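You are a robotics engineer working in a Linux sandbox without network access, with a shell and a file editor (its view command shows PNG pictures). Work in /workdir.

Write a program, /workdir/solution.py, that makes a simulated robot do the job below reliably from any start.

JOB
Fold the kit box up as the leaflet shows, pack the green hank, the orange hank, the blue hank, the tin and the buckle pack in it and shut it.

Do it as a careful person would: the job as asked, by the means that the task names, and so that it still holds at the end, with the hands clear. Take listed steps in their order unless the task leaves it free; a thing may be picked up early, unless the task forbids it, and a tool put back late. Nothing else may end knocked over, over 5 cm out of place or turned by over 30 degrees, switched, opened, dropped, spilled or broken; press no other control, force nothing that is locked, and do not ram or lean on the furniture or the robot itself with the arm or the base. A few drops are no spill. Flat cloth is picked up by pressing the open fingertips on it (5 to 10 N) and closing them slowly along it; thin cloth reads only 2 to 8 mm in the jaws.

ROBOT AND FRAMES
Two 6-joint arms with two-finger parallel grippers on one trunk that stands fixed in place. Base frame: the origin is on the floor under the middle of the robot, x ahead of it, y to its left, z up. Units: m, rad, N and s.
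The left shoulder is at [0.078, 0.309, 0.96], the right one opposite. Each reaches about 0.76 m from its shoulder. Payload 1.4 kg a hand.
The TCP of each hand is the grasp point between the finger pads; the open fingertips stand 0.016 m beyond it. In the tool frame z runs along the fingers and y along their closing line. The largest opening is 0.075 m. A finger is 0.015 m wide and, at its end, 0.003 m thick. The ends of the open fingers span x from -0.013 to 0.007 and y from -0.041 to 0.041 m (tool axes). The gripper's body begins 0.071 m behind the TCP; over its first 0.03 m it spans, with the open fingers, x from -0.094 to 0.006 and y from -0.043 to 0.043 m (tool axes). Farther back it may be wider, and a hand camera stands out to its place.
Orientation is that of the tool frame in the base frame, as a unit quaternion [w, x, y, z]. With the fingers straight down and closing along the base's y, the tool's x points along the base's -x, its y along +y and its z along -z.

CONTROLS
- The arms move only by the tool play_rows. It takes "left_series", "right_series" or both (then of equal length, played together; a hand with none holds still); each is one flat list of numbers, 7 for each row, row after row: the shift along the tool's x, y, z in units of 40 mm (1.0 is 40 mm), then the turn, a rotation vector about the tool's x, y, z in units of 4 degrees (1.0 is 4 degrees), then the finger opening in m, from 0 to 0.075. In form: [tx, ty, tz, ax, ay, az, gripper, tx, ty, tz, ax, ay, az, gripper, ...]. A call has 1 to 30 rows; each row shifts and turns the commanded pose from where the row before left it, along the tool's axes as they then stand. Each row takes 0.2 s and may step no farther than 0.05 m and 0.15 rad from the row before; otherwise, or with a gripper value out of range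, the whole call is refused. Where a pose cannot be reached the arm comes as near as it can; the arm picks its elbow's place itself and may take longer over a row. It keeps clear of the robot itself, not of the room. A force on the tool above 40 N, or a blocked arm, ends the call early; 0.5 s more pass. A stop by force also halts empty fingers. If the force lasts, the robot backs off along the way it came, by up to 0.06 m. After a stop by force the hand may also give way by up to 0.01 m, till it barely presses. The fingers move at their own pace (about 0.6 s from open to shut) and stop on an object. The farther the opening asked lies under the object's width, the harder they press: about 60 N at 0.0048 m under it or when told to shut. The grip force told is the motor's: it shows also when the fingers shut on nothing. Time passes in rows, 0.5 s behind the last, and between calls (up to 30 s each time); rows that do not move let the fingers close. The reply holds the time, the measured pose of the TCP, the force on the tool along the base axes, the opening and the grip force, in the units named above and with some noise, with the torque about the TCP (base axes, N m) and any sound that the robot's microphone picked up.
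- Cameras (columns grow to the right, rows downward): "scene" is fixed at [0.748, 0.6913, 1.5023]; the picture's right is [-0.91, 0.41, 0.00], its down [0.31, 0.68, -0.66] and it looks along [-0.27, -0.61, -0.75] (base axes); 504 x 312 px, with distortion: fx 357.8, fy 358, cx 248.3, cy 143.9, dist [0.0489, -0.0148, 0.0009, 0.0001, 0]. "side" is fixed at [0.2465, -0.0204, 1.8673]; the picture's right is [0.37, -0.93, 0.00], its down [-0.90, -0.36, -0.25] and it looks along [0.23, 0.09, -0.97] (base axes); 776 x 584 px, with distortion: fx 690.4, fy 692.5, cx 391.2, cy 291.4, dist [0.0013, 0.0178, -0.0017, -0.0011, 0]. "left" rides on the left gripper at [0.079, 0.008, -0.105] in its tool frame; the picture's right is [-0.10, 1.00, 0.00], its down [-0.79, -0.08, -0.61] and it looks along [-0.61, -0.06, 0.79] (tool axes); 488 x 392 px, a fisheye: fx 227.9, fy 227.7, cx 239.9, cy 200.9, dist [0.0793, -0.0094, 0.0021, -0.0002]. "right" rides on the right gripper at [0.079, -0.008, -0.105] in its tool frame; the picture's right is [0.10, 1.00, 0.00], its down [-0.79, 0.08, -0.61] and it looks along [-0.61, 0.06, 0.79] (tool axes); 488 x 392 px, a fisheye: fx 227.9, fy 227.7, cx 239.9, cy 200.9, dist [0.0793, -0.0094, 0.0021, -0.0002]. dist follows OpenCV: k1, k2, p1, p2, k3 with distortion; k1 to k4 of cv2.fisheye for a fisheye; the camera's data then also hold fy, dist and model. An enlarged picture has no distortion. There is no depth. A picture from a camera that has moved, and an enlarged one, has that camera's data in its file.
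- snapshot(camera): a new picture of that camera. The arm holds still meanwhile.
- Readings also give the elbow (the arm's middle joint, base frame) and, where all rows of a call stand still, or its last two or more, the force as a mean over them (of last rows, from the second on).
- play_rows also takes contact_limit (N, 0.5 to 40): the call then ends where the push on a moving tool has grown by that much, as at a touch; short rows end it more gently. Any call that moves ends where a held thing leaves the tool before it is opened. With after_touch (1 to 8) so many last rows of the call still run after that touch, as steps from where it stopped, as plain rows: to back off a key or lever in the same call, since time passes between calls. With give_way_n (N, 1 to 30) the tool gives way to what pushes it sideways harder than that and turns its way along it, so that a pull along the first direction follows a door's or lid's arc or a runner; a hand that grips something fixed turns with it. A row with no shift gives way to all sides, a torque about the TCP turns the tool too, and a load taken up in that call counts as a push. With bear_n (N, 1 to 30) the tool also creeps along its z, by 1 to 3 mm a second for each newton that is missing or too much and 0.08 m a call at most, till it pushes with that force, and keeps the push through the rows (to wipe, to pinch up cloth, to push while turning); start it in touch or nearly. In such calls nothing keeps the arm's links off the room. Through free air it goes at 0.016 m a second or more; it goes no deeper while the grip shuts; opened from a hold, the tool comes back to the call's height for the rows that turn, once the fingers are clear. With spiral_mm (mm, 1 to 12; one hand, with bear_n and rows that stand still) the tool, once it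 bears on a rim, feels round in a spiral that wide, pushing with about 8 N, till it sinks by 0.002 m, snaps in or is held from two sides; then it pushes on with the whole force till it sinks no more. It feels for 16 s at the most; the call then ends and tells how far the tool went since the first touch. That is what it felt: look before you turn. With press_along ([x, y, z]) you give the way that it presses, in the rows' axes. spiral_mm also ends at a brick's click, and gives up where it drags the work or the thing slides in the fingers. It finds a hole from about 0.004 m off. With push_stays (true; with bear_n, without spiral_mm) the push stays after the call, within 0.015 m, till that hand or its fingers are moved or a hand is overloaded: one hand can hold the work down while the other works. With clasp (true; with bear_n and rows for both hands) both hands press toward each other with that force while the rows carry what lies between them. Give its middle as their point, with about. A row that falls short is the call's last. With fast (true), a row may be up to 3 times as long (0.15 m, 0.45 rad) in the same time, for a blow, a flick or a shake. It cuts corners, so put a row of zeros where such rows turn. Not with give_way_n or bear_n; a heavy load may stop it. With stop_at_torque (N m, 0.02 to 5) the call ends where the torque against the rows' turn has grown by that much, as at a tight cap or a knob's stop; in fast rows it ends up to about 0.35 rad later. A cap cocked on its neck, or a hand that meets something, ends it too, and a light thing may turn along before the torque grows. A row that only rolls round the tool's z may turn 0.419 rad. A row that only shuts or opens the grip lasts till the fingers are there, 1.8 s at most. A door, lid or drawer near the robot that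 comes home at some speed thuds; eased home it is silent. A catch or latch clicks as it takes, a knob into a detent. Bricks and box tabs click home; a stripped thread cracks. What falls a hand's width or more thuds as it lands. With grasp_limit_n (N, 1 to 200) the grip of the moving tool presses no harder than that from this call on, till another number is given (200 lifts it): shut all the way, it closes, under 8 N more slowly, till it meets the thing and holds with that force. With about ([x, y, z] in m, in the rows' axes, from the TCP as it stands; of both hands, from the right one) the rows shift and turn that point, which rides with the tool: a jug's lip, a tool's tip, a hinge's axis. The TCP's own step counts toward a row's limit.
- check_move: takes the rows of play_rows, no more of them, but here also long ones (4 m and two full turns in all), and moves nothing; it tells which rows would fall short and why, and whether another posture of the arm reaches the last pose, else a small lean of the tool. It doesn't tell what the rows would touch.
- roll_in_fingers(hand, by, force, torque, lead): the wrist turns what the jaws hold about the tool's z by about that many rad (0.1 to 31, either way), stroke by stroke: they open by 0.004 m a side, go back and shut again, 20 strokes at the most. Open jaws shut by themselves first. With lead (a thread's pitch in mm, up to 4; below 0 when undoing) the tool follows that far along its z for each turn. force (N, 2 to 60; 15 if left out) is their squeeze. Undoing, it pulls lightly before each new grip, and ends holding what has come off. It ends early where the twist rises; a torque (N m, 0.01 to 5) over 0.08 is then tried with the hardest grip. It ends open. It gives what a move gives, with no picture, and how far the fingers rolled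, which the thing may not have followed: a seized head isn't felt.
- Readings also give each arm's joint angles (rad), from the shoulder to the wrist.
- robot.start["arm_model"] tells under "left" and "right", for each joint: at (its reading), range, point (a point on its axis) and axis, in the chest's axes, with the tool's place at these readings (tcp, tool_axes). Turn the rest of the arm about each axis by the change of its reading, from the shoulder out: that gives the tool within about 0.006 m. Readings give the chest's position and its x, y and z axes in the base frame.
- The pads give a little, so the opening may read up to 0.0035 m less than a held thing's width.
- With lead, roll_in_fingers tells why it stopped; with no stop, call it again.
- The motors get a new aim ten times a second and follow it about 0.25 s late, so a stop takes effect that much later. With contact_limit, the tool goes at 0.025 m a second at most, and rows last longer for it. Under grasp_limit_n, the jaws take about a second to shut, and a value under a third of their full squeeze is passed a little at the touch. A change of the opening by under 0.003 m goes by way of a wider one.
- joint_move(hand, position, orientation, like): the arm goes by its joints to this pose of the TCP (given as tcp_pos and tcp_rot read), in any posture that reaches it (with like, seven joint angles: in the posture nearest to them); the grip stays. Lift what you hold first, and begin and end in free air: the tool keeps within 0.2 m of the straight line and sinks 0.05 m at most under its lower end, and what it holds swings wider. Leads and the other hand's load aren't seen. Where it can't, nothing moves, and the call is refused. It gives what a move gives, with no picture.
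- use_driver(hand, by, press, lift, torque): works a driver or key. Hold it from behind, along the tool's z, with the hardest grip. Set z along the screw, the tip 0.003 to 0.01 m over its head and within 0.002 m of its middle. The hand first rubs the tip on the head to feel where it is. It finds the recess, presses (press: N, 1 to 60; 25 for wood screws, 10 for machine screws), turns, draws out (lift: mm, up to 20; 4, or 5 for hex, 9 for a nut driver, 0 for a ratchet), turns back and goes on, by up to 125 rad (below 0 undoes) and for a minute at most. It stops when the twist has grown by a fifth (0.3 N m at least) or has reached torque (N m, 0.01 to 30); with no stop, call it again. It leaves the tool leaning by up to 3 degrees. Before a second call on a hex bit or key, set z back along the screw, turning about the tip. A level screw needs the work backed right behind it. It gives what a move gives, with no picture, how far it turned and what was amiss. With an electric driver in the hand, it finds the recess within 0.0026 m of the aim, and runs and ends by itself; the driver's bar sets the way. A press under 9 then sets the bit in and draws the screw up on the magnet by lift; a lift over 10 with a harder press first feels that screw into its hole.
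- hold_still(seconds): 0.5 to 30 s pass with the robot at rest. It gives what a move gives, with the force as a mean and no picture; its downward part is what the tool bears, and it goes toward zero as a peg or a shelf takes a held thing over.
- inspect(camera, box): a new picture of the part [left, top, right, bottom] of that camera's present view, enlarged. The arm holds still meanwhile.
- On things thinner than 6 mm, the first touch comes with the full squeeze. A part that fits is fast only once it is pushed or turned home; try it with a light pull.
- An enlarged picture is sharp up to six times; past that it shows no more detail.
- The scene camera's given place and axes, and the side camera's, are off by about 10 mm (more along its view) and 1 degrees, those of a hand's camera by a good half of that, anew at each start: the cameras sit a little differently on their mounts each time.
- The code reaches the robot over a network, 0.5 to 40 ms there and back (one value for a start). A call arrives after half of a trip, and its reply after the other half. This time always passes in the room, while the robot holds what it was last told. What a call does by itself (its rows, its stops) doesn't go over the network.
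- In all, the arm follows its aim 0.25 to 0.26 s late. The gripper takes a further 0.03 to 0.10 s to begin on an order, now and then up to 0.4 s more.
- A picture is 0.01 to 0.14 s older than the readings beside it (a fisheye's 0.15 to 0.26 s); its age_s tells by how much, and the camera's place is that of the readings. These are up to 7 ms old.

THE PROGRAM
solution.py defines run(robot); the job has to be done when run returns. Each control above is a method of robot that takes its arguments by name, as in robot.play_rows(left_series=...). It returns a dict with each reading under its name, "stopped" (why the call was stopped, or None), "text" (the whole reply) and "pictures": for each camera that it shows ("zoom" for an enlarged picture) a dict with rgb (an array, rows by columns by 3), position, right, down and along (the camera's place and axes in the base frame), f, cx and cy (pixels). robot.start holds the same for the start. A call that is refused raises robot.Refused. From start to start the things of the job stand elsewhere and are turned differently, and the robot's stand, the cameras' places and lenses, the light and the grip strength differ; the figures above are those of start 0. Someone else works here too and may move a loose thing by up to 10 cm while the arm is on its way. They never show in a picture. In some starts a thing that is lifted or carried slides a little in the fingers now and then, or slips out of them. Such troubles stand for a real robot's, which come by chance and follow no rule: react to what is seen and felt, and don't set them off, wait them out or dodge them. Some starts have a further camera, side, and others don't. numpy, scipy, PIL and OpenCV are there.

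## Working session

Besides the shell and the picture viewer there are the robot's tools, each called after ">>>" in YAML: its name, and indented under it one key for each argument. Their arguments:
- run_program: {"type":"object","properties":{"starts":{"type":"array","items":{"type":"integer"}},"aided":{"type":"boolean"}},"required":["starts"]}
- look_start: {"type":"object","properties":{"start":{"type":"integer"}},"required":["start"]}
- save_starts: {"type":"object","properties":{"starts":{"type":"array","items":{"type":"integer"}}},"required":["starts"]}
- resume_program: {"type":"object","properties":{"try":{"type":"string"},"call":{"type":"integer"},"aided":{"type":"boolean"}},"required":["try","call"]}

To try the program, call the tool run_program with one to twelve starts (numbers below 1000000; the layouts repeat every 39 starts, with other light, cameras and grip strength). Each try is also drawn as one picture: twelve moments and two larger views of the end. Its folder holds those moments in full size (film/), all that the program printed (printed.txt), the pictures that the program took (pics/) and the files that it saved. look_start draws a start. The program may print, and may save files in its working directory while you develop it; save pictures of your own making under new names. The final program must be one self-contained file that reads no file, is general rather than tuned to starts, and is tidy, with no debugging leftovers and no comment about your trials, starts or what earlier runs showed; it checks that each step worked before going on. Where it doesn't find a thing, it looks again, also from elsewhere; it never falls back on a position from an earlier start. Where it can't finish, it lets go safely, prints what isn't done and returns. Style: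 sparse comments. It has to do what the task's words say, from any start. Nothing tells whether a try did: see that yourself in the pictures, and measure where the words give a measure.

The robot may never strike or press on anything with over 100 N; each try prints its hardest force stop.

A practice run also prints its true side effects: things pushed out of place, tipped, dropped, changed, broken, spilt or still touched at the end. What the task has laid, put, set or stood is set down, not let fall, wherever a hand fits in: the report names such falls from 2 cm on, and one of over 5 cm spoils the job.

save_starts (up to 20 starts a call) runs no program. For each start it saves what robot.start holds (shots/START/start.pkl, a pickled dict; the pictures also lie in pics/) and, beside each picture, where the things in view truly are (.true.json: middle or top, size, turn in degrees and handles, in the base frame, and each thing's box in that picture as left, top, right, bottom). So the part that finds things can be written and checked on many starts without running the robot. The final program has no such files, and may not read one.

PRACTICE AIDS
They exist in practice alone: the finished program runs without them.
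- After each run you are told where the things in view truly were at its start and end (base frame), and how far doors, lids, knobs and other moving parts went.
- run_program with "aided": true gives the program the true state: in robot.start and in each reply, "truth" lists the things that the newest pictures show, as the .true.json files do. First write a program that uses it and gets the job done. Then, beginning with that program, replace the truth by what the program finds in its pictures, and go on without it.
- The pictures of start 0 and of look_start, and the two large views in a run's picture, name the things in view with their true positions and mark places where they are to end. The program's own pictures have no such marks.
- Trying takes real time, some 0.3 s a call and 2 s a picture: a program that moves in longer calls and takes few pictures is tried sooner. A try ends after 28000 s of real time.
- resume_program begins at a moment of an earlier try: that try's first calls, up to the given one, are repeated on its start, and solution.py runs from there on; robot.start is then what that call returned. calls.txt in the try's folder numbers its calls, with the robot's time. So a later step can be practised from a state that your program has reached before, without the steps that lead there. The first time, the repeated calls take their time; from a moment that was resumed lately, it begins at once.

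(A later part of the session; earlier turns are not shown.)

```bash
cd /workdir; sed -n 381,722p src/f_fold.py
```

```text
    def twist_keys(self, name, flip, outward, sideways):
        """One finger backs the side from within, next to the crease, while the other bends the ear in."""
        (R, t), angles, panel = self.world.frame(), self.world.angles(), PANELS[name]
        s, end = np.sign(panel.outline[0])
        tilt = R @ turn(EX, -end * outward) @ turn(EY, sideways) @ R.T

        def key(ear, gap):
            places = fold({panel.parent: min(angles[panel.parent], 83), name: ear}, R, t)
            (E, a), (F, b) = places[panel.parent], places[name]
            backing, bending = E @ mm([s * 143, end * 70, 3 + gap]) + a, F @ mm([s * 143, end * 121, -gap]) + b
            tool = axes(-tilt[:, 2], flip * (bending - backing))
            width = min(OPEN, abs(tool[:, 1] @ (bending - backing)))
            return fingertip((backing + bending) / 2, tool, width, offset=tool @ [-0.003, 0, -0.011])

        first, last = key(angles[name], 17 + abs(sideways) / 7), key(30, 15)
        return [backed(first, 0.045), first, *(key(ear, 8) for ear in (20, 45, 70)), last, backed(last, 0.04)]

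    def sweep_keys(self, name, flip, outward, sideways):
        """The inner finger sweeps an ear round; then the pair pinches it against the side."""
        (R, t), angles, panel = self.world.frame(), self.world.angles(), PANELS[name]
        s, end = np.sign(panel.outline[0])

        def key(ear, side, radius, width, share):
            E, shift = fold({panel.parent: side, name: ear}, R, t)[name]
            tool = R @ turn(EX, -end * outward * share) @ turn(EY, sideways) @ axes(-EZ, flip * s * EX)
            body = 8 * abs(np.sin(rad(ear))) + 7 * max(0, np.cos(rad(ear)))
            point = E @ mm([s * 122, end * (78.3 + radius), -body]) + shift
            return fingertip(point, tool, width / 1000, offset=-flip * tool[:, 1] * width / 2000)

        sweep = [(50, 90, 45, 60, 0.9), (75, 88, 42, 68, 0.7), (100, 86, 42, 68, 0.45), (125, 86, 42, 56, 0.2),
                 (150, 86, 42, 36, 0), (178, 88, 42, 0, 0)]
        keys = [key(min(angles[name], 60) - 25, angles[panel.parent], 47, 44, 1), *(key(*row) for row in sweep)]
        keys += [key(140, 89, 38, 29, 0), key(105, 89, 36, 40, 0), key(78, 88, 36, 44, 0)]
        return [raised(keys[0], 0.055), *keys, raised(keys[-1], 0.055)]

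    def at_ear(self, name, keys, fussy):
        sign = 1 if "front" in name else -1
        spots = [(0, y) for y in ((165, 110, 60) if sign > 0 else (-110, -60))]
        plans = [Plan(abs(sideways) / 20 + fussy * (sideways / 20) ** 2 + outward / 40, hand,
                      partial(keys, name, flip, outward, sideways))
                 for hand in HANDS for flip in (1, -1) for outward in (0, 18, 35)
                 for sideways in (0, -10, 10, -20, 20, -28, 28)]
        plan, before = self.assisted(plans, self.blocks(name, PANELS[name].parent), spots, f"the {name}"), self.angle(name)
        self.measure(plan.hand, name, -90, 116)
        log(name, plan.hand, plan.keys.args[1:])
        if abs(self.angle(name) - before) > 20:
            raise Moved(f"the {name} stands otherwise")
        return plan.hand, plan.keys()

    def ear_left(self, hand, name, expected):
        side = PANELS[name].parent
        self.world.expect(name, expected, 10)
        self.world.unsettle(side, 4)
        self.measure(hand, name, -90, 116)
        self.trace("ear left", hand)

    def twist_ear(self, name):
        hand, keys = self.at_ear(name, self.twist_keys, 0)
        with self.touching(hand):
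            self.move(hand, keys[1:5], 0.1, 0.7, rest=2, grasp_limit_n=15)
            self.trace("twist", hand)
            self.move(hand, keys[5:], 0.15, 0.7, rest=2)
        self.ear_left(hand, name, 34)

    def sweep_ear(self, name):
        (hand, keys), pinched = self.at_ear(name, self.sweep_keys, 1.5), False
        with self.touching(hand):
            self.move(hand, keys[1:-4], 0.1, rest=22, grasp_limit_n=15)
            pinched = 0.004 < self.opening(hand) < 0.022
            self.trace("ear", hand)
            self.move(hand, keys[-4:], 0.12, rest=2)
        self.ear_left(hand, name, 97 if pinched else 50)

    def chain(self, x, front, top, inner, reach, depth=0):
        """A point on the inner wall (mm), with the front wall's three creases at these angles."""
        E, t = fold({"front wall": front, "wall top": top, "inner wall": inner}, *self.world.frame())["inner wall"]
        return E @ mm([x, -141.4 - reach, depth]) + t

    def across(self, point, slope, flip, lean, width, finger=0, force=(0, 0)):
        """A key for a hand that points toward the lid and down by slope; finger 1 is the one nearer to the lid."""
        R, a = self.world.frame()[0], rad(slope)
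        closing = R @ [0, np.sin(a), np.cos(a)]
        tool = turn(closing, lean) @ axes(R @ [0, np.cos(a), -np.sin(a)], closing * flip)
        return fingertip(point, tool, width / 1000, R @ [0, *force], closing * finger * width / 2000)

    def lift_keys(self, x, flip, lean, slope):
        """The hand pinches the inner wall and draws the front wall up by it."""
        def key(front, total, width, force=0):
            return self.across(self.chain(x, front, (total - front) / 4, (total - front) * 0.75, 30, 1.5),
                               total, flip, lean, width, 0, force * np.array([np.sin(rad(front)), np.cos(rad(front))]))

        first, last = key(0, slope, 56), key(42, 72, 50)
        keys = [key(front, slope + (95 - slope) * min(1, front / 50), 0, min(3, front / 10)) for front in range(0, 91, 15)]
        return [backed(first, 0.06), first, *keys, key(60, 85, 0), key(42, 72, 0), last, backed(last, 0.05)]

    def front_plans(self, keys, slopes, places):
        return [Plan(abs(lean) / 30 + j / 3 + i / 2, hand, partial(keys, x * flip, flip, lean, slope))
                for hand in HANDS for flip in (1, -1) for lean in (0, -15, 15, -28, 28) for j, x in enumerate(places)
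                for i, slope in enumerate(slopes)]

    def lift_front(self):
        spots = [(x, y) for y in (15, 30) for x in (0, -45, 45)]
        plans = self.front_plans(self.lift_keys, (52, 60), (0, -25, 25))
        plan = self.assisted(plans, self.blocks(*FRONT), spots, "the front wall")
        hand, keys = plan.hand, plan.keys()
        log("lift", hand, plan.keys.args)
        with self.touching(hand):
            self.move(hand, keys[1:3], 0.08, rest=4, grasp_limit_n=40)
            self.trace("pinched", None)
            self.move(hand, keys[3:9], 0.07, rest=5)
            self.trace("lift", None)
            self.move(hand, [*keys[9:-1], *keys[-2:]], 0.1, rest=2)
        for name, angle, spread in zip(FRONT, (42, 5, 22), (12, 3, 12)):
            self.world.expect(name, angle, spread)
        self.look(hand)
        self.trace("lifted", hand)

    def heel_key(self, x, flip, width, force=0, height=57):
        """The fingers straddle the front wall, and the hand's heel bears on its top."""
        B, R = self.world.frame()[0], self.across(np.zeros(3), 90, flip, 25 * flip, 0).R
        heel = R @ HEEL
        return fingertip(self.at(x + 1000 * heel @ B[:, 0], -78, height), R, width / 1000, -EZ * force, heel)

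    def seat_keys(self, x, flip, *_):
        above = self.heel_key(x, flip, 34, height=62)
        return [raised(above, 0.05), above, self.heel_key(x, flip, 0, 28)]

    def roll_keys(self, x, flip, lean, slope):
        """One finger rolls the inner wall over the ears while the other keeps the front wall upright."""
        first, bent = self.angle("front wall"), self.angle("wall top") + self.angle("inner wall")

        def key(front, bend, slope, span, force=(0, 0), gap=0):
            point = self.chain(x, front, bend / 5, bend * 0.8, 33, -2 - gap)
            return self.across(point, slope, flip, lean, span / np.sin(rad(slope)), 1, force)

        path = [(60, min(bent + 20, 85), slope, 44, (2, 0)), (82, np.clip(bent + 30, 68, 90), slope, 46, (3, -2)),
                (87, 88, slope, 46, (3.5, -3.5)), (90, 94, 60, 37, (8, -4)), (90, 130, 68, 33, (8, -6)),
                (90, 155, 78, 23, (6, -8))]
        keys = [key(first, bent, slope, 36, gap=18), *(key(*row) for row in path)]
        pinch = self.across(self.at(x, -78, 24), 88, flip, lean, 0, 0, (0, -3))
        return [backed(keys[0], 0.04), *keys, pinch, *self.seat_keys(x, flip)]

    def press_tabs(self, hand, x, flip):
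        heel = partial(self.heel_key, x, flip)

        def pulse(width, peak):
            return self.steps(hand, [heel(width, force) for force in (*range(4, 29, 6), peak, peak, 27, 20, 20)])

        for grip, peak in ((6, 34), (10, 36), (3, 37)):
            self.move(hand, [heel(0, 0, 61)], 0.06, 0.3, grasp_limit_n=grip)
            self.play({hand: pulse(0, peak)}, fast=True)
            self.trace("press", hand)
            if self.clicked:
                break
        self.play({hand: pulse(18, 33)[3:]}, fast=True)
        self.trace("home", hand)
        self.move(hand, self.seat_keys(x, flip)[1::-1], rest=2)

    def roll_front(self):
        """Rolls the front wall in, or if it stands already, presses its tabs home."""
        standing = self.angle("front wall") > 80
        spots = [(x, y) for y in (25, 45, 65) for x in (0, -45, 45)]
        plans = self.front_plans(self.seat_keys if standing else self.roll_keys, (55, 65), (-55, -42, -66))
        plan = self.assisted(plans, self.blocks(*FRONT, *SIDES, *EARS), spots, "the front wall")
        hand, keys = plan.hand, plan.keys()
        log("roll", hand, plan.keys.args, round(plan.cost, 2))
        pinched = standing
        with self.touching(hand):
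            if standing:
                self.move(hand, keys[1:2], 0.08)
            else:
                self.move(hand, keys[1:7], 0.06, rest=1, grasp_limit_n=200)
                self.trace("roll", hand)
                if self.pose(hand)[0][2] > keys[6].p[2] + 0.009:
                    self.move(hand, [keys[6]._replace(push=keys[6].push * 1.8)], rest=3)
                    self.trace("harder", hand)
                self.move(hand, keys[7:9], 0.06, rest=5)
                self.trace("pinch", hand)
                pinched = 0.005 < self.opening(hand) < 0.016 and self.pose(hand)[0][2] < keys[8].p[2] + 0.015
            if pinched:
                self.press_tabs(hand, *plan.keys.args[:2])
            else:
                self.withdraw(hand, self.solve(hand, keys[-3]))
        shut = {name: (89, 1.5) for name in (*FRONT, *SIDES, *EARS[:2])}
        sprung = dict(zip(FRONT, ((48, 10), (30 if pinched else 8, 8), (65, 12))))
        self.go({hand: self.over_front(hand)})
        self.decide(hand, [shut] if self.clicked else [shut, sprung] if pinched else [sprung])
        self.trace("rolled", hand)

    def over_front(self, hand):
        """A place from which a hand's camera looks along the front wall."""
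        return Key(self.at(0, -110, 140) + EX * 0.01, DOWN, 0.05)

    def decide(self, hand, outcomes):
        """Takes on the outcome, given as creases' angles and spreads, that a new picture bears out best."""
        world, view, results = self.world, self.view(hand), []
        start = world.x, world.P
        for outcome in outcomes:
            world.x, world.P = start[0].copy(), start[1].copy()
            for name, (angle, spread) in outcome.items():
                world.expect(name, angle, spread)
            results.append((world.fit(view) - 3 * world.clash(view), world.x, world.P))
        log("decide", [round(r[0], 2) for r in results])
        _, world.x, world.P = max(results, key=lambda result: result[0])
        self.look(hand, view)

    def lid_point(self, x, back, lid, y, depth=0, panel="lid", **angles):
        E, t = fold({**self.world.angles(), "back wall": back, "lid": lid, **angles}, *self.world.frame())[panel]
        return E @ mm([x, y, depth]) + t

    def raise_keys(self, s, flip, lean):
        """The hand pinches a wing and draws the lid up by it, keeping it taut."""
        R, wing = self.world.frame()[0], "left wing" if s < 0 else "right wing"

        def key(back, width, pull=0.0):
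            tool = R @ turn(EX, lean + back / 3) @ axes(-EZ, flip * EX)
            return fingertip(self.lid_point(s * 113, back, 0, 228, 1.5, wing), tool, width,
                             R @ turn(EX, back) @ [0, pull, pull / 2])

        first, last = key(self.world.angles()["back wall"], 0.045), key(35, 0.04)
        keys = [key(back, 0.0, pull) for back, pull in ((20, 4), (40, 4), (55, 4), (70, 3), (50, 0), (35, 0))]
        return [backed(first, 0.05), first, first._replace(width=0.0), *keys, last, backed(last, 0.05)]

    def raise_lid(self):
        plans = [Plan(abs(lean + 10) / 30, hand, partial(self.raise_keys, s, flip, lean))
                 for hand in HANDS for s in (-1, 1) for flip in (1, -1) for lean in (5, -10, -25)]
        spots = [(0, -22), (-45, -22), (45, -22), (0, 10)]
        plan = self.assisted(plans, self.blocks(*LID), spots, "the lid")
        hand, keys = plan.hand, plan.keys()
        log("raise", hand, plan.keys.args)
        with self.touching(hand):
            self.move(hand, keys[1:3], rest=4, grasp_limit_n=40)
            self.move(hand, keys[3:7], 0.12, rest=10)
            self.trace("up", None)
            self.move(hand, keys[7:], 0.15, rest=2)
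        self.world.expect("back wall", 25, 10)
        self.world.expect("lid", 0, 5)
        self.look(hand)

    def lid_key(self, x, R, total, force=2.0):
        """The shut fingers on the lid, with the back wall upright."""
        point = self.lid_point(x, 90, total - 90, np.interp(total, (110, 150), (240, 199)))
        return fingertip(point, R, 0.0, self.world.frame()[0] @ turn(EX, total) @ EZ * force)

    def push_keys(self, x, R):
        """The shut fingers push the lid over from behind."""
        angles, B = self.world.angles(), self.world.frame()[0]
        start = angles["back wall"] + angles["lid"]

        def key(total, bend=25, gap=0.0, force=2.5):
            back = min(total - angles["lid"], 90)
            edge, tip = (self.lid_point(x, back, total - back, y, 0, "flap", flap=angles["flap"] + bend) for y in (288, 333))
            beside = abreast(edge + R[:, 2] * min(0.04, edge[2] - TABLE - 0.015), R, [edge, tip], B[:, 1]) + B[:, 1] * gap
            share = np.clip((total - 80) / 30, 0, 1)
            point = beside * (1 - share) + self.lid_point(x, back, total - back, 240) * share
            return fingertip(point, R, 0.0, B @ turn(EX, max(total, 60)) @ EZ * force)

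        first = key(start, 0, 0.015, 0)
        keys = [raised(first, 0.06), first, *map(key, np.linspace(start, 110, 8))]
        return keys + [self.lid_key(x, R, total) for total in (124, 138, 156, 180)]

    def tuck_keys(self, x, R, total=156):
        """The shut fingers hold the tray by its front wall; then they fold the flap in."""
        B = self.world.frame()[0]

        def on_flap(total, flap, gap=0):
            force = B @ turn(EX, total + flap) @ EZ * max(0, flap - 65) / 16
            return fingertip(self.lid_point(x, 90, total - 90, 313, -1 - gap, "flap", flap=flap), R, 0.0, force)

        def at(y, z, force=(0, 0)):
            return fingertip(self.at(x, y, z), R, 0.0, B @ [0, *force])

        keys = [at(-78, 57, (6, -18)), at(-80, 62), at(-135, 110), on_flap(total, 55, 20)]
        return keys + [*(on_flap(total, flap) for flap in (60, 85, 112)), at(-62, 68, (4, 0)), at(-90, 78), at(-130, 90)]

    def lid_plans(self):
        """One hand's way to hold the tray and tuck the flap, and the other's to push the lid over."""
        B, blocks, found = self.world.frame()[0], self.blocks(*LID), []
        tucks = [Plan(abs(lean - 33) / 30 + abs(x) / 100 + abs(way) / 80 + abs(np.sin(rad(yaw))), hand,
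                      partial(self.tuck_keys, x, B @ upright(yaw, lean, turn(EZ, way) @ -EY)))
                 for hand in HANDS for x in (0, -30, 30) for lean in (25, 33, 42) for way in (0, -30, 30)
                 for yaw in (0, -30, 30, 150, 180, 210)]
        for tuck, Q in itertools.islice(self.ranked(tucks, blocks), 12):
            hand, x = other(tuck.hand), tuck.keys.args[0]
            pushes = [Plan(2 * norm(B.T @ R[:, 2] - [0, -0.4, -0.9]) + abs(R[:, 1] @ B[:, 0]) + abs(shift) / 50,
                           hand, partial(self.push_keys, x + shift, R)) for _, R in STANCES for shift in (0, -25, 25)]
            for push, _ in itertools.islice(self.ranked(pushes, blocks, Q[:, [0] * 12 + [6, 7]]), 1):
                found.append((tuck, push))
            if len(found) == 2:
                break
        if not found:
            raise OutOfReach("no way to reach the lid with both hands")
        return min(found, key=lambda plans: sum(plan.cost for plan in plans))

    def press(self, plan):
        """Lands a hand softly on the first key of its plan."""
        pressed = plan.keys()[0]
        self.move(plan.hand, [raised(pressed, 0.008)], 0.15, rest=1)
        self.settle(plan.hand)
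        self.move(plan.hand, [*landing(pressed)[2:], pressed])

    def lid_angle(self, hand):
        """The lid's slope, as told by the fingers that rest on it."""
        _, y, z = self.world.frame()[0].T @ (self.tip(hand) - self.at(0, 81.5, 54.5))
        return deg(np.arctan2(z, y)) % 360

    def shut_lid(self):
        tuck, push = self.lid_plans()
        front, rear, on_lid = self.adopt(tuck).hand, self.adopt(push).hand, partial(self.lid_key, *push.keys.args)
        log("lid", front, round(tuck.cost, 2), tuck.keys.args[0], round(push.cost, 2), push.keys.args[0])
        self.go({front: raised(tuck.keys()[0], 0.06), rear: push.keys()[0]})
        self.check(rear)
        self.check(front)
        with self.touching(rear):
            self.press(tuck)
            self.trace("hold", None)
            self.move(rear, push.keys()[1:-2], 0.1)
            self.trace("pushed", None)
            self.move(front, tuck.keys()[1:3], 0.15)
            self.move(rear, [on_lid(147), on_lid(156)], 0.06, rest=1)
            self.trace("lower %.0f" % self.lid_angle(rear), None)
            keys = tuck.keys(np.clip(self.lid_angle(rear), 148, 162))
            self.move(front, keys[3:5], 0.08)
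            self.move(front, keys[5:7], 0.04, rest=1)
            self.trace("in", None)
            self.play({front: self.line(front, keys[7:8], 0.02), rear: self.line(rear, [on_lid(170, 5)], 0.02)})
            self.trace("tucked %.0f" % self.lid_angle(rear), None)
            self.move(front, keys[8:])
            self.move(rear, [on_lid(181, 10)], 0.04, rest=15)
            self.trace("pressed %.0f" % self.lid_angle(rear), None)
            self.let_go(rear)
        self.go({hand: self.parked(hand) for hand in HANDS})
        self.go({front: self.beside_front(front)})
        shut = {**{name: (89, 2) for name in LID}, "lid": (88, 6)}
        ajar = [{"back wall": (back, 12), "lid": (lid, 15), "flap": (60, 8)} for back, lid in ((50, 40), (80, 65))]
        self.decide(front, [shut, *ajar])
        self.trace("done", None)

    def beside_front(self, hand):
        """A place from which a hand's camera sees the lid's slope."""
        return Key(self.at(0, -90, 170) + EX * 0.01, DOWN)
```

```bash
cd /workdir; cat src/b_box.py
```

```text
# The blank, in its own frame: the origin under the middle of the base, y toward the lid.
CARD = 0.003
Panel = namedtuple("Panel", "parent pivot axis outline")


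def cut_panels():
    def panel(parent, pivot, axis, outline):
        return Panel(parent, np.r_[mm(pivot), CARD / 2], np.r_[axis, 0.0], mm(outline))

    def mirrored(half):
        return half + [(-x, y) for x, y in half[::-1]]

    tabs = [(39, -193), (41, -196), (71, -196), (73, -193), (96, -193), (98.6, -141.4)]
    panels = {
        "base": panel(None, (0, 0), (0, 0), mirrored([(101.5, -81.5), (101.5, 81.5)])),
        "front wall": panel("base", (0, -81.5), (-1, 0), mirrored([(103, -135.5), (103, -81.5)])),
        "wall top": panel("front wall", (0, -134.5), (-1, 0), mirrored([(98.6, -141.4), (98.8, -134.5)])),
        "inner wall": panel("wall top", (0, -141.4), (-1, 0), mirrored(tabs)),
        "back wall": panel("base", (0, 81.5), (1, 0), mirrored([(101.5, 81.5), (101.5, 135.5)])),
        "lid": panel("back wall", (0, 134.5), (1, 0), mirrored([(98, 134.5), (98, 289)])),
        "flap": panel("lid", (0, 287.6), (1, 0), mirrored([(92.6, 287.6), (80.6, 333)]))}
    side = np.array([(101.5, -79), (154.5, -79), (154.5, 79), (101.5, 79)])
    ear = np.array([(105, 78.3), (153, 78.3), (153, 118.5), (143, 138.2), (105, 138.2)])
    wing = np.array([(97, 141.3), (106, 143), (115.2, 149), (124.5, 159.5), (133.3, 173.5), (142, 190.8),
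                     (142, 263.9), (97, 281)])
    for s, word in ((-1, "left"), (1, "right")):
        panels[f"{word} side"] = panel("base", (s * 101.5, 0), (0, -s), side * [s, 1])
        panels[f"{word} front ear"] = panel(f"{word} side", (0, -78.3), (-1, 0), ear * [s, -1])
        panels[f"{word} back ear"] = panel(f"{word} side", (0, 78.3), (1, 0), ear * [s, 1])
        panels[f"{word} wing"] = panel("lid", (s * 97, 0), (0, -s), wing * [s, 1])
    return panels


def rim(outline, step=0.006):
    """Points along an outline, each with its outward direction."""
    ends = np.roll(outline, -1, 0)
    sense = np.sign(np.sum(outline[:, 0] * ends[:, 1] - outline[:, 1] * ends[:, 0]))
    rows = []
    for a, b in zip(outline, ends):
        length, d = norm(b - a), unit(b - a)
        if length > 0.008:
            n = max(1, int(length / step))
            along = 0.002 + (np.arange(n) + 0.5) / n * (length - 0.004)
            rows += [(*(a + d * s), sense * d[1], -sense * d[0]) for s in along]
    return np.array(rows)


def ring(outline, step=0.03):
    sides = zip(outline, np.roll(outline, -1, 0))
    points = np.vstack([np.linspace(a, b, int(norm(b - a) / step) + 1, endpoint=False) for a, b in sides])
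    return np.c_[points, np.full(len(points), CARD / 2)]


PANELS = cut_panels()
CREASES = list(PANELS)[1:]
RIMS = {name: rim(p.outline) for name, p in PANELS.items()}
RINGS = {name: ring(p.outline) for name, p in PANELS.items()}
HULLS = {name: cv2.convexHull(p.outline.astype(np.float32))[:, 0].astype(float) for name, p in PANELS.items()}


def fold(angles, R=np.eye(3), t=np.zeros(3)):
    """Each panel's turn and shift for these crease angles (degrees), with the base at R, t."""
    places = {"base": (R, t)}
    for name in CREASES:
        panel = PANELS[name]
        R, t = places[panel.parent]
        E = turn(panel.axis, angles.get(name, 0))
        places[name] = R @ E, t + R @ (panel.pivot - E @ panel.pivot)
    return places


def riders(crease):
    """The panels that turn with a crease."""
    return [crease] + [name for child in CREASES if PANELS[child].parent == crease for name in riders(child)]


def inside(hull, points):
    d = np.roll(hull, -1, 0) - hull
    return (d[:, 0] * (points[:, None, 1] - hull[:, 1]) >= d[:, 1] * (points[:, None, 0] - hull[:, 0])).all(1)


def cast(places, eye, points):
    """The nearest panel on each ray from the eye through a point, and its distance as a share of the point's."""
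    share, who = np.full(len(points), np.inf), np.full(len(points), -1)
    for i, (name, (R, t)) in enumerate(places.items()):
        e, rays = R.T @ (eye - t), (points - eye) @ R
        for z in (0, CARD):
            s = (z - e[2]) / (rays[:, 2] + 1e-12)
            hit = (s > 0) & (s < share) & inside(HULLS[name], e[:2] + s[:, None] * rays[:, :2])
            share[hit], who[hit] = s[hit], i
    return who, share


def slabs(places):
    """The panels as blocks: axes, middle and half sizes."""
    blocks = []
    for name, (R, t) in places.items():
        low, high = np.r_[PANELS[name].outline.min(0), 0], np.r_[PANELS[name].outline.max(0), CARD]
        blocks.append((R, R @ (low + high) / 2 + t, (high - low) / 2))
    return blocks


def gaps(blocks, centres, radii):
    """For each pose, the least gap between its spheres and the blocks."""
    gap = np.full(len(centres), 1.0)
    for R, middle, half in blocks:
        d = abs((centres - middle) @ R) - half
        gap = np.minimum(gap, (norm(np.maximum(d, 0), axis=-1) + np.minimum(d.max(-1), 0) - radii).min(-1))
    return gap
```

```bash
cd /workdir; cat src/g_job.py
```

```text
# Views of the table for the left hand, mirrored for the right: place, turn inward, pitch and roll.
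SURVEY = [((0.33, 0.32, 0.98), 0, 0, 0), ((0.41, 0.28, 1.0), 10, 38, 0), ((0.38, 0.2, 0.98), 40, 8, 0)]
SECOND_SURVEY = [((0.27, 0.3, 0.93), -20, 0, 0), ((0.44, 0.3, 0.96), -15, 22, 0), ((0.36, 0.16, 1.0), 10, 20, 0)]
CLOSE_VIEWS = [((0.46, 0.17, 0.86), 0, 28, 17), ((0.42, 0.16, 0.84), 75, 6, -17)]
# Where the things go in the box (mm), their length along its y.
SLOTS = {"tin": [(62, -30)], "buckle pack": [(63, 28)], **{name: [(-66, 0), (-24, 0), (18, 0)] for name in THINGS if "hank" in name}}


def lump(name, place, floor=0.0):
    return turn(EZ, place.yaw), np.r_[place.xy, TABLE + floor + THINGS[name][2] / 2], THINGS[name] / 2


class Job(Folder):
    def __init__(self, robot):
        super().__init__(robot)
        self.leaflet, self.home, self.tight, self.things, self.packed = [], None, False, {}, {}

    def tour(self, stations, shift=np.zeros(3)):
        """Pictures from both hands at these stations."""
        views = []
        for place, yaw, pitch, roll in stations:
            goals = {h: Key(np.array(place) * [1, s, 1] + shift,
                            turn(EZ, -s * yaw) @ expm(rad([s * roll, -pitch, 0])) @ DOWN, OPEN)
                     for h, s in zip(HANDS, (1, -1))}
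            with suppress(Trouble):
                self.go(goals)
            views += [self.view(h) for h in HANDS]
        return views

    def cameras(self, views):
        return [self.world.camera(view)[0] for view in views]

    def locate_box(self, views, yaws):
        """Finds the box anywhere on the table; tells whether the pictures bear it out."""
        world, results = self.world, []
        places = find_card(self.cameras(views), world.angles(), yaws)
        turned = [place for place in places if abs(wrap(rad(place.yaw - places[0].yaw))) > 2]
        start = world.x, world.P
        for place in places[:1] + turned[:1]:
            world.x, world.P = start[0].copy(), start[1].copy()
            world.put([*place.xy, rad(place.yaw)], 0.02, 4)
            results.append((np.mean([world.fit(view) for view in views]), world.x, world.P))
        matched, *state = max(results, key=lambda result: result[0])
        world.x, world.P = state if matched > 0.55 else start
        self.seen(views[-1], matched)
        return matched > 0.55

    def survey(self):
        views = []
        for stations in (SURVEY, SECOND_SURVEY):
            new = self.tour(stations)
            for view in new:
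                self.world.see_fingertips(view)
            views += new
            if self.locate_box(views, range(0, 360, 4)):
                break
        else:
            raise Trouble("the box was not found")
        cameras = self.cameras(views)
        self.table = find_table(cameras, self.world.places())
        foot = find_leaflet(cameras, self.table, self.world.places())
        self.leaflet = [board(foot)] if foot.score > 0.25 else []
        (_, right), (_, left) = self.table
        self.furniture = self.leaflet + [(np.eye(3), np.array([0.5, y, 0]), np.array([1, 0.5, height])) for y, height in
                                         ((right - 0.5, 2), (left + 0.51, TABLE + 0.15), (left + 0.58, TABLE + 0.3))]
        for name in THINGS:
            self.spot(name, cameras)
        self.home = self.best_place()
        log("table", self.table.ravel(), "leaflet", foot.xy, foot.yaw, "home", self.home, [(n[:4], round(float(p.score), 2), *p.xy.round(3).tolist()) for n, p in self.things.items()])

    def floor(self, xy):
        """The height of the card, if any, that a thing at this place lies on."""
        places = {name: place for name, place in self.world.places().items() if name in ("base", "back wall", "lid")}
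        return max(0, 1 - cast(places, np.r_[xy, TABLE + 1], np.r_[xy, TABLE][None])[1][0])

    def spot(self, name, cameras, near=None, floors=(0,)):
        """Looks for a thing near a place or all over the table, and notes where it lies."""
        bounds = self.table + [(0, 0.02), (0, -0.02)] if near is None else near[:2] + np.array([[-0.15], [0.15]])
        hiding = self.leaflet + [block for other_name, block in self.loose.items() if name == "tin" != other_name]
        places = [(find_thing(cameras, name, bounds, hiding, floor), floor) for floor in floors]
        place = max((place._replace(score=place.score - 10 * max(0, abs(self.floor(place.xy) - floor) - 0.01))
                     for place, floor in places), key=lambda place: place.score)
        log("spot", name, round(float(place.score), 2), place.xy, place.yaw)
        if place.score < (0.58 if name == "tin" else 0.45):
            return False
        if name in self.things:
            place = place._replace(yaw=place.yaw + 180 * round((self.things[name].yaw - place.yaw) / 180))
        self.things[name], self.loose[name] = place, lump(name, place, self.floor(place.xy))
        return True

    def best_place(self):
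        """Where the box is best worked on: in reach of both arms, on the table and clear of the rest."""
        now = self.world.place()
        straight = np.pi * round(now[2] / np.pi)
        outline = np.vstack([RINGS[name] @ R.T + t for name, (R, t) in fold(self.world.angles()).items()])
        inset, margin = (0.08, 0.012) if self.tight else (0.112, 0.03)

        def gap(blocks, places):
            return gaps(blocks, np.array([outline @ expm(EZ * yaw).T + (x, y, TABLE) for x, y, yaw in places]), 0)

        def awkward(place):
            miss = (place - [0.41, -0.04 * np.cos(straight), straight]) / [0.03, 0.05, rad(10)]
            return miss @ miss + max(0, self.table[0, 0] + inset - place[0]) / 0.002

        best = np.inf, now
        grid = itertools.product(np.arange(0.33, 0.465, 0.005), np.arange(-0.12, 0.125, 0.02), rad(np.arange(-12, 13, 3)))
        for place in sorted(np.array(list(grid)) + [0, 0, straight], key=awkward):
            if awkward(place) > best[0]:
                break
            cost = awkward(place) + max(0, margin - gap(self.leaflet, [place])[0]) / 0.001
            if cost < best[0]:
                near = gap(self.loose.values(), np.linspace(now, place, 6)[1:])
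                cost += max(0, 0.005 - near.min()) / 0.006 + max(0, 0.035 - near[-1]) / 0.025
                best = min(best, (cost, place), key=lambda entry: entry[0])
        return best[1]

    def handles(self):
        """The ways to pinch a standing wall, each with its cost."""
        def side(name, y, flip, lean):
            (R, t), s = self.world.places()[name], np.sign(PANELS[name].pivot[0])
            tool = self.world.frame()[0] @ turn(EX, lean) @ axes(-EZ, flip * EX)
            return fingertip(R @ mm([s * 133, y, 1.5]) + t, tool, 0.04)

        def inner(x, flip, lean, slope):
            return self.lift_keys(x, flip, lean, slope)[1]._replace(width=np.interp(slope, (52, 64), (0.06, OPEN)))

        found = [(abs(y) / 100 + abs(lean) / 40, partial(side, name, y, flip, lean))
                 for name in SIDES if self.angle(name) > 65
                 for y in (0, -35, 35) for flip in (1, -1) for lean in (0, -20, 20)]
        if self.angle("front wall") < 15 and self.angle("wall top") + self.angle("inner wall") > 22:
            found += [(0.5 + abs(x) / 100 + abs(lean) / 40 + slope / 100, partial(inner, x, flip, lean, slope))
                      for x in (0, -45, 45) for flip in (1, -1) for lean in (0, -15, 15, -28, 28) for slope in (52, 64)]
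        return found

    def slide_keys(self, handle, goal):
        (R, t), grip, keys = self.world.frame(), handle(), []
        for place in np.linspace(self.world.place(), goal, 4):
            B, b = self.world.frame(place)
            keys.append(Key(B @ R.T @ (grip.p - t) + b, B @ R.T @ grip.R, 0.0))
        last = keys[-1]._replace(width=grip.width)
        return [backed(grip, 0.055), grip, *keys, last, backed(last, 0.055)]

    def slide(self):
        """Pinches a standing wall and slides the box by it to its working place."""
        now = self.world.place()
        plans = [Plan(cost + 4 * (1 - share), hand, partial(self.slide_keys, handle, now + share * (self.home - now)))
                 for cost, handle in self.handles() for hand in HANDS for share in (1, 0.5)]
        plan = self.choose(plans, self.obstacles(), "a wall to move the box by")
        hand = plan.hand
        log("slide", hand, plan.cost, plan.keys.args[0].args, plan.keys.args[1])
        self.go({hand: plan.keys()[0], other(hand): self.parked(other(hand))})
        self.check(hand)
        keys, (R, t) = plan.keys(), self.world.frame()
        with self.touching(hand):
            self.move(hand, keys[1:3], 0.08, rest=4, grasp_limit_n=40)
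            if self.opening(hand) > 0.001:
                p, A = self.pose(hand)
                self.move(hand, keys[3:6], 0.08, 0.3, rest=1)
                self.settle(hand, 0.004)
                self.trace("slid", hand)
                q, B = self.pose(hand)
                spin = logm(B @ A.T)[2]
                self.world.put([*(q + expm(EZ * spin) @ (t - p))[:2], self.world.place()[2] + spin], 0.008, 3)
                self.move(hand, [keys[6], *keys[6:]], 0.1, rest=2)
            else:
                self.shunned += self.chosen
                self.move(hand, [keys[1], keys[1], keys[0]], 0.1, rest=2)
        for name in (*FRONT[1:], *SIDES):
            self.world.unsettle(name, 4 if self.angle(name) > 3 else 0)
        self.look(hand)
        self.trace("placed", hand)

    def off_place(self):
        """How far the box is from its working place; 1 is near enough."""
        return (abs(self.world.place() - self.home) / (0.009, 0.025, rad(4))).max()

    def centre(self, slack):
        if self.off_place() > slack and self.handles():
            self.lift_hands()
            for _ in range(3):
                self.slide()
                if self.off_place() <= 1:
                    break

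    def lift_hands(self):
        for hand in HANDS:
            if self.push[hand].any():
                self.let_go(hand)

    def leave(self):
        self.free_hands()
        with suppress(Trouble):
            self.go({hand: self.parked(hand) for hand in HANDS})

    def recover(self):
        """Frees both hands and finds the box anew."""
        self.free_hands()
        for name, angle in self.world.angles().items():
            self.world.unsettle(name, 8 if angle > 5 else 2)
        yaws = deg(self.world.place()[2]) + np.arange(-60, 61, 4)
        if not any(self.locate_box(self.tour(stations), yaws) for stations in (SURVEY[::2], SECOND_SURVEY)):
            raise Lost("the box was not found again")

    def achieve(self, what, done, act, tries, slack=2.5):
        """Repeats a step until the box shows that it is done."""
        self.shunned = []
        for _ in range(tries):
            if done():
                return
            before, self.chosen = np.array(list(self.world.angles().values())), []
            try:
                self.centre(slack)
                act()
            except Moved:
                continue
            except OutOfReach as why:
                log("TROUBLE", what, why)
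                self.tight, slack = self.tight != (self.off_place() <= 1), 1
                self.home = self.best_place()
            except Trouble as why:
                log("TROUBLE", what, why)
                self.recover()
            if (list(self.world.angles().values()) - before).max() < 8:
                self.shunned += self.chosen
        if not done():
            raise Trouble(f"could not {what}")

    def calibrate(self):
        x, y, yaw = self.world.place()
        for view in self.tour(CLOSE_VIEWS, np.array([min(0, x - 0.41), y + 0.07 * np.cos(yaw), 0])):
            self.world.see_fingertips(view)
            self.seen(view, self.world.fit(view))

    def raise_wall(self, name, enough, goal):
        """Lifts a flat wall until it can be pushed, and folds it so far over that it springs back to its place."""
        folds = []

        def act():
            if self.angle(name) < 20:
                return self.lift_edge(name)
            last = folds[-1] + np.clip((enough + 3 - self.angle(name)) / 0.6, 3, 14) if folds else goal
            felt = self.overfold(name, min(last, 176), 25, name in SIDES)
            folds.append(max(felt, goal - 8) if name in SIDES else last)

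        self.achieve(f"raise the {name}", lambda: self.angle(name) > enough - max(0, len(folds) - 1), act, 12, 1.7)
        self.trace("KEEP " + name, None)

    def fold_ear(self, name):
        self.achieve(f"fold the {name} in", lambda: self.angle(name) > 86,
                     lambda: (self.twist_ear if self.angle(name) < 18 else self.sweep_ear)(name), 8)
        self.trace("KEEP " + name, None)

    def bend_inner_wall(self):
        self.calibrate()
        self.achieve("bend the inner wall", lambda: self.angle("wall top") + self.angle("inner wall") > 26,
                     partial(self.lift_edge, "wall top"), 9, np.inf)
        self.trace("KEEP bent", None)

    def raise_sides(self):
        for name in SIDES[::-1 if np.cos(self.home[2]) > 0 else 1]:
            self.raise_wall(name, 86, 157)

    def fold_ears(self):
        for name in EARS:
            self.fold_ear(name)

    def close_front(self):
        nudged = set()

        def act():
            # An ear of a side that leans out stands in the way of the inner wall.
            leaning = [name for name in SIDES if self.angle(name) < 86 and name not in nudged]
            if leaning:
                self.overfold(leaning[0], 100, 3)
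                nudged.add(leaning[0])
            elif self.angle("front wall") < 24:
                self.lift_front()
                self.trace("KEEP lifted", None)
            else:
                self.roll_front()
                nudged.clear()

        self.clicked = False
        self.achieve("close the front wall", lambda: self.clicked and self.angle("front wall") > 80, act, 12)
        self.trace("KEEP tray", None)

    def fold_lid(self):
        for name in WINGS:
            self.raise_wall(name, 89, 172)
        self.raise_wall("flap", 41, 92)
        self.achieve("raise the lid", lambda: self.angle("back wall") + self.angle("lid") > 13, self.raise_lid, 4, 1.7)
        self.trace("KEEP raised", None)

    def grip_key(self, name, point, yaw, flip, pitch, shift, skew=0, roll=0):
        """The open fingers down to the floor on both sides of a thing that lies at this point."""
        R = turn(EZ, yaw + skew) @ turn(EX, roll) @ turn(EY, pitch) @ axes(-EZ, flip * EY)
        width = min(OPEN, THINGS[name][1] + 0.026 + abs(skew) / 3000)
        return fingertip(point + turn(EZ, yaw) @ [shift, 0, 0.002 + width / 2 * abs(np.sin(rad(roll)))], R, width)

    def pick_keys(self, name, spin, *style):
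        place = self.things[name]
        grip = self.grip_key(name, np.r_[place.xy, TABLE + self.floor(place.xy)], place.yaw + spin, *style)
        return [backed(grip, 0.075), grip, raised(grip, 0.06)]

    def put_keys(self, name, slot, spin, *style):
        grip = self.grip_key(name, self.at(*slot, 2), deg(self.world.place()[2]) + spin, *style)
        grip = grip._replace(width=THINGS[name][1] + 0.011)
        return [raised(grip, 0.09), grip]

    def pick_plans(self, name):
        tin, hank = name == "tin", "hank" in name
        for style in itertools.product(range(0, 180, 30) if tin else (0,), (1, -1), (0, -15, 15, -28, 28, -40, 40),
                                       (0, -0.018, 0.018) if hank else (0,), (0,) if tin else (0, -15, 15, -30, 30),
                                       (0, -12, 12, -24, 24)):
            pitch, shift, skew, roll = style[2:]
            cost = abs(pitch) / 30 + abs(shift) / 0.02 + (skew / 20) ** 2 + (roll / 13) ** 2
            yield from (Plan(cost, hand, partial(self.pick_keys, name, *style)) for hand in HANDS)

    def best_put(self, name, hand, flip, pitch, shift):
        """The best way to set down a thing that is held so; the hand may stand a little straighter than it did."""
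        hank, taken = "hank" in name, [slot for other_name, slot in self.packed.items() if other_name != name]
        puts = [Plan(i / 10 + abs(np.cos(rad(spin))) / 2 + abs(turned) / 12 + eased / (8 if hank else 16), hand,
                     partial(self.put_keys, name, slot, spin + turned, flip, pitch - np.sign(pitch) * eased, shift))
                for i, slot in enumerate(SLOTS[name]) if slot not in taken for spin in range(90, 450, 180 if hank else 90)
                for turned in ((0, -8, 8) if hank else (0, -20, 20)) for eased in (0, 12, 24)[:3 - hank] if eased <= abs(pitch)]
        return next(self.ranked(puts, self.blocks("base", *SIDES, *EARS)), (None,))[0]

    def pack_plans(self, name):
        """The best way to pick a thing up that lets the same hand set it down in a free slot."""
        places, best, best_put = self.world.places(), (np.inf, None, None), cache(partial(self.best_put, name))
        others = [block for other_name, block in self.loose.items() if other_name != name]
        walls = others + slabs({n: place for n, place in places.items() if n not in ("base", "back wall", "lid")})
        for pick, _ in self.ranked(self.pick_plans(name), [TABLE_TOP, *others, *slabs(places)]):
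            if pick.cost > best[0]:
                break
            grip, put = pick.keys()[1], best_put(pick.hand, *pick.keys.args[2:5])
            fingers = hand_spheres(grip.width)[-FINGERS:]
            crowding = max(0, 0.006 - gaps(walls, (grip.p + fingers[:, :3] @ grip.R.T)[None], fingers[:, 3])[0])
            if put:
                best = min(best, (pick.cost + put.cost + crowding / 0.004, pick, put), key=lambda entry: entry[0])
        if best[1] is None:
            raise OutOfReach(f"no way to reach the {name}")
        return self.adopt(best[1]), best[2]

    def search(self, name):
        self.things.pop(name, None)
        self.loose.pop(name, None)
        views = []
        for stations in (SURVEY, SECOND_SURVEY):
            views += self.tour(stations)
            self.look(views[-1]["hand"], views[-1])
            if self.spot(name, self.cameras(views), None, (0, 0.025, 0.05)):
                return
        raise Trouble(f"the {name} was not found")

    def in_box(self, name):
        """A thing's place (mm) and turn in the box's frame, and whether it is clear of the walls, wings and flap."""
        (R, t), (B, middle, half) = self.world.frame(), self.loose[name]
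        at, B = R.T @ (middle - t) * 1000, R.T @ B
        reach = half[:2] if name == "tin" else abs(B[:2, :2]) @ half[:2]
        return at[:2], deg(np.arcsin(abs(B[0, 0]))), (abs(at[:2] - (0, 3)) + reach * 1000 < (92, 70)).all()

    def set_down(self, hand, name, key):
        held = key._replace(width=0.0)
        self.move(hand, [raised(held, 0.04)], 0.1, rest=1)
        self.settle(hand, 0.003)
        self.move(hand, landing(held, 3), 0.08, rest=2)
        self.trace("down", hand)
        self.move(hand, [key, key, key, raised(key, 0.03), raised(key, 0.11)], 0.1, rest=2)
        self.laden.discard(hand)

    def fetch(self, name):
        """Takes a thing to its slot, and sees whether it lies there."""
        if name not in self.things:
            self.search(name)
        (pick, put), before = self.pack_plans(name), self.things[name]
        hand, slot = pick.hand, put.keys.args[1]
        log("pack", name, hand, round(pick.cost, 2), pick.keys.args[1:], round(put.cost, 2), put.keys.args[1:3])
        self.go({hand: pick.keys()[0], other(hand): self.parked(other(hand))})
        if not self.spot(name, self.cameras([self.view(hand)]), before.xy, {0, round(self.floor(before.xy), 2)}):
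            self.search(name)
        if name not in self.things or norm(self.things[name].xy - before.xy) > 0.02 or \
                abs(self.things[name].yaw - before.yaw) > 20 or norm(self.pose(hand)[0] - pick.keys()[0].p) > 0.04:
            raise Moved(f"the {name} has moved")
        above, grip, lifted = pick.keys()
        self.move(hand, [above, backed(grip, 0.028)], rest=1)
        self.settle(hand, 0.003)
        self.move(hand, landing(grip, 1.5), 0.08, rest=1)
        if self.pose(hand)[0][2] < grip.p[2] + 0.009:
            self.move(hand, [grip._replace(width=0.0)], rest=5, grasp_limit_n=22)
        self.trace("grip", hand)
        if abs(self.opening(hand) - THINGS[name][1] + 0.002) > 0.008:
            self.shunned += self.chosen
            self.move(hand, [grip, grip, grip, above], rest=2)
            raise Moved(f"the {name} was missed")
        del self.loose[name]
        self.laden.add(hand)
        self.move(hand, [lifted._replace(width=0.0)], 0.1)
        try:
            self.go({hand: put.keys()[0]._replace(width=0.0)}, 1)
            self.check(hand)
        except Stopped:
            raise
        except Trouble:
            self.go({hand: lifted._replace(width=0.0)}, 1)
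            self.set_down(hand, name, grip)
            raise
        self.trace("carried", hand)
        self.set_down(hand, name, put.keys()[1])
        self.world.loosen(0.004, 1.5)
        if not self.spot(name, self.cameras([self.look(hand)]), self.at(0, 0, 0), (CARD,)):
            self.search(name)
        at, askew, clear = self.in_box(name)
        log("in box", at, round(askew), clear)
        self.trace("KEEP " + name, None)
        if clear and norm((at - slot) / (1, 1.5)) < 18 and (askew < 25 or "hank" not in name):
            self.packed[name] = slot
            del self.loose[name]

    def pack(self):
        self.lift_hands()
        self.shunned, tries = [], dict.fromkeys(SLOTS, 0)
        while len(self.packed) < len(THINGS):
            name = min((name for name in SLOTS if name not in self.packed), key=lambda name: tries[name] // 2)
            if tries[name] > 2 and name in self.loose and self.in_box(name)[2]:
                self.packed[name] = self.loose.pop(name) and None
                continue
            if tries[name] == 8:
                raise Trouble(f"could not pack the {name}")
            self.chosen, tries[name] = [], tries[name] + 1
            try:
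                self.centre(3)
                self.fetch(name)
            except (Moved, OutOfReach) as why:
                log("TROUBLE", why)
            except Trouble as why:
                log("TROUBLE", why)
                self.things.pop(name, None)
                self.laden.clear()
                self.recover()
        self.trace("KEEP packed", None)

    def shut(self):
        self.achieve("shut the lid", lambda: self.angle("back wall") + self.angle("lid") > 171, self.shut_lid, 5, 1.7)


def run(robot):
    job = Job(robot)
    steps = [("find the box", job.survey), ("bend the inner wall", job.bend_inner_wall),
             ("raise the sides", job.raise_sides), ("fold the ears in", job.fold_ears),
             ("close the front wall", job.close_front), ("fold the wings and the flap", job.fold_lid),
             ("pack the things", job.pack), ("shut the lid", job.shut)]
    for i, (_, step) in enumerate(steps):
        try:
            step()
        except Trouble as why:
            print(f"Not done: {', '.join(what for what, _ in steps[i:])} ({why}).")
            break
    else:
        print("The box is folded, packed and shut.")
    job.leave()
```

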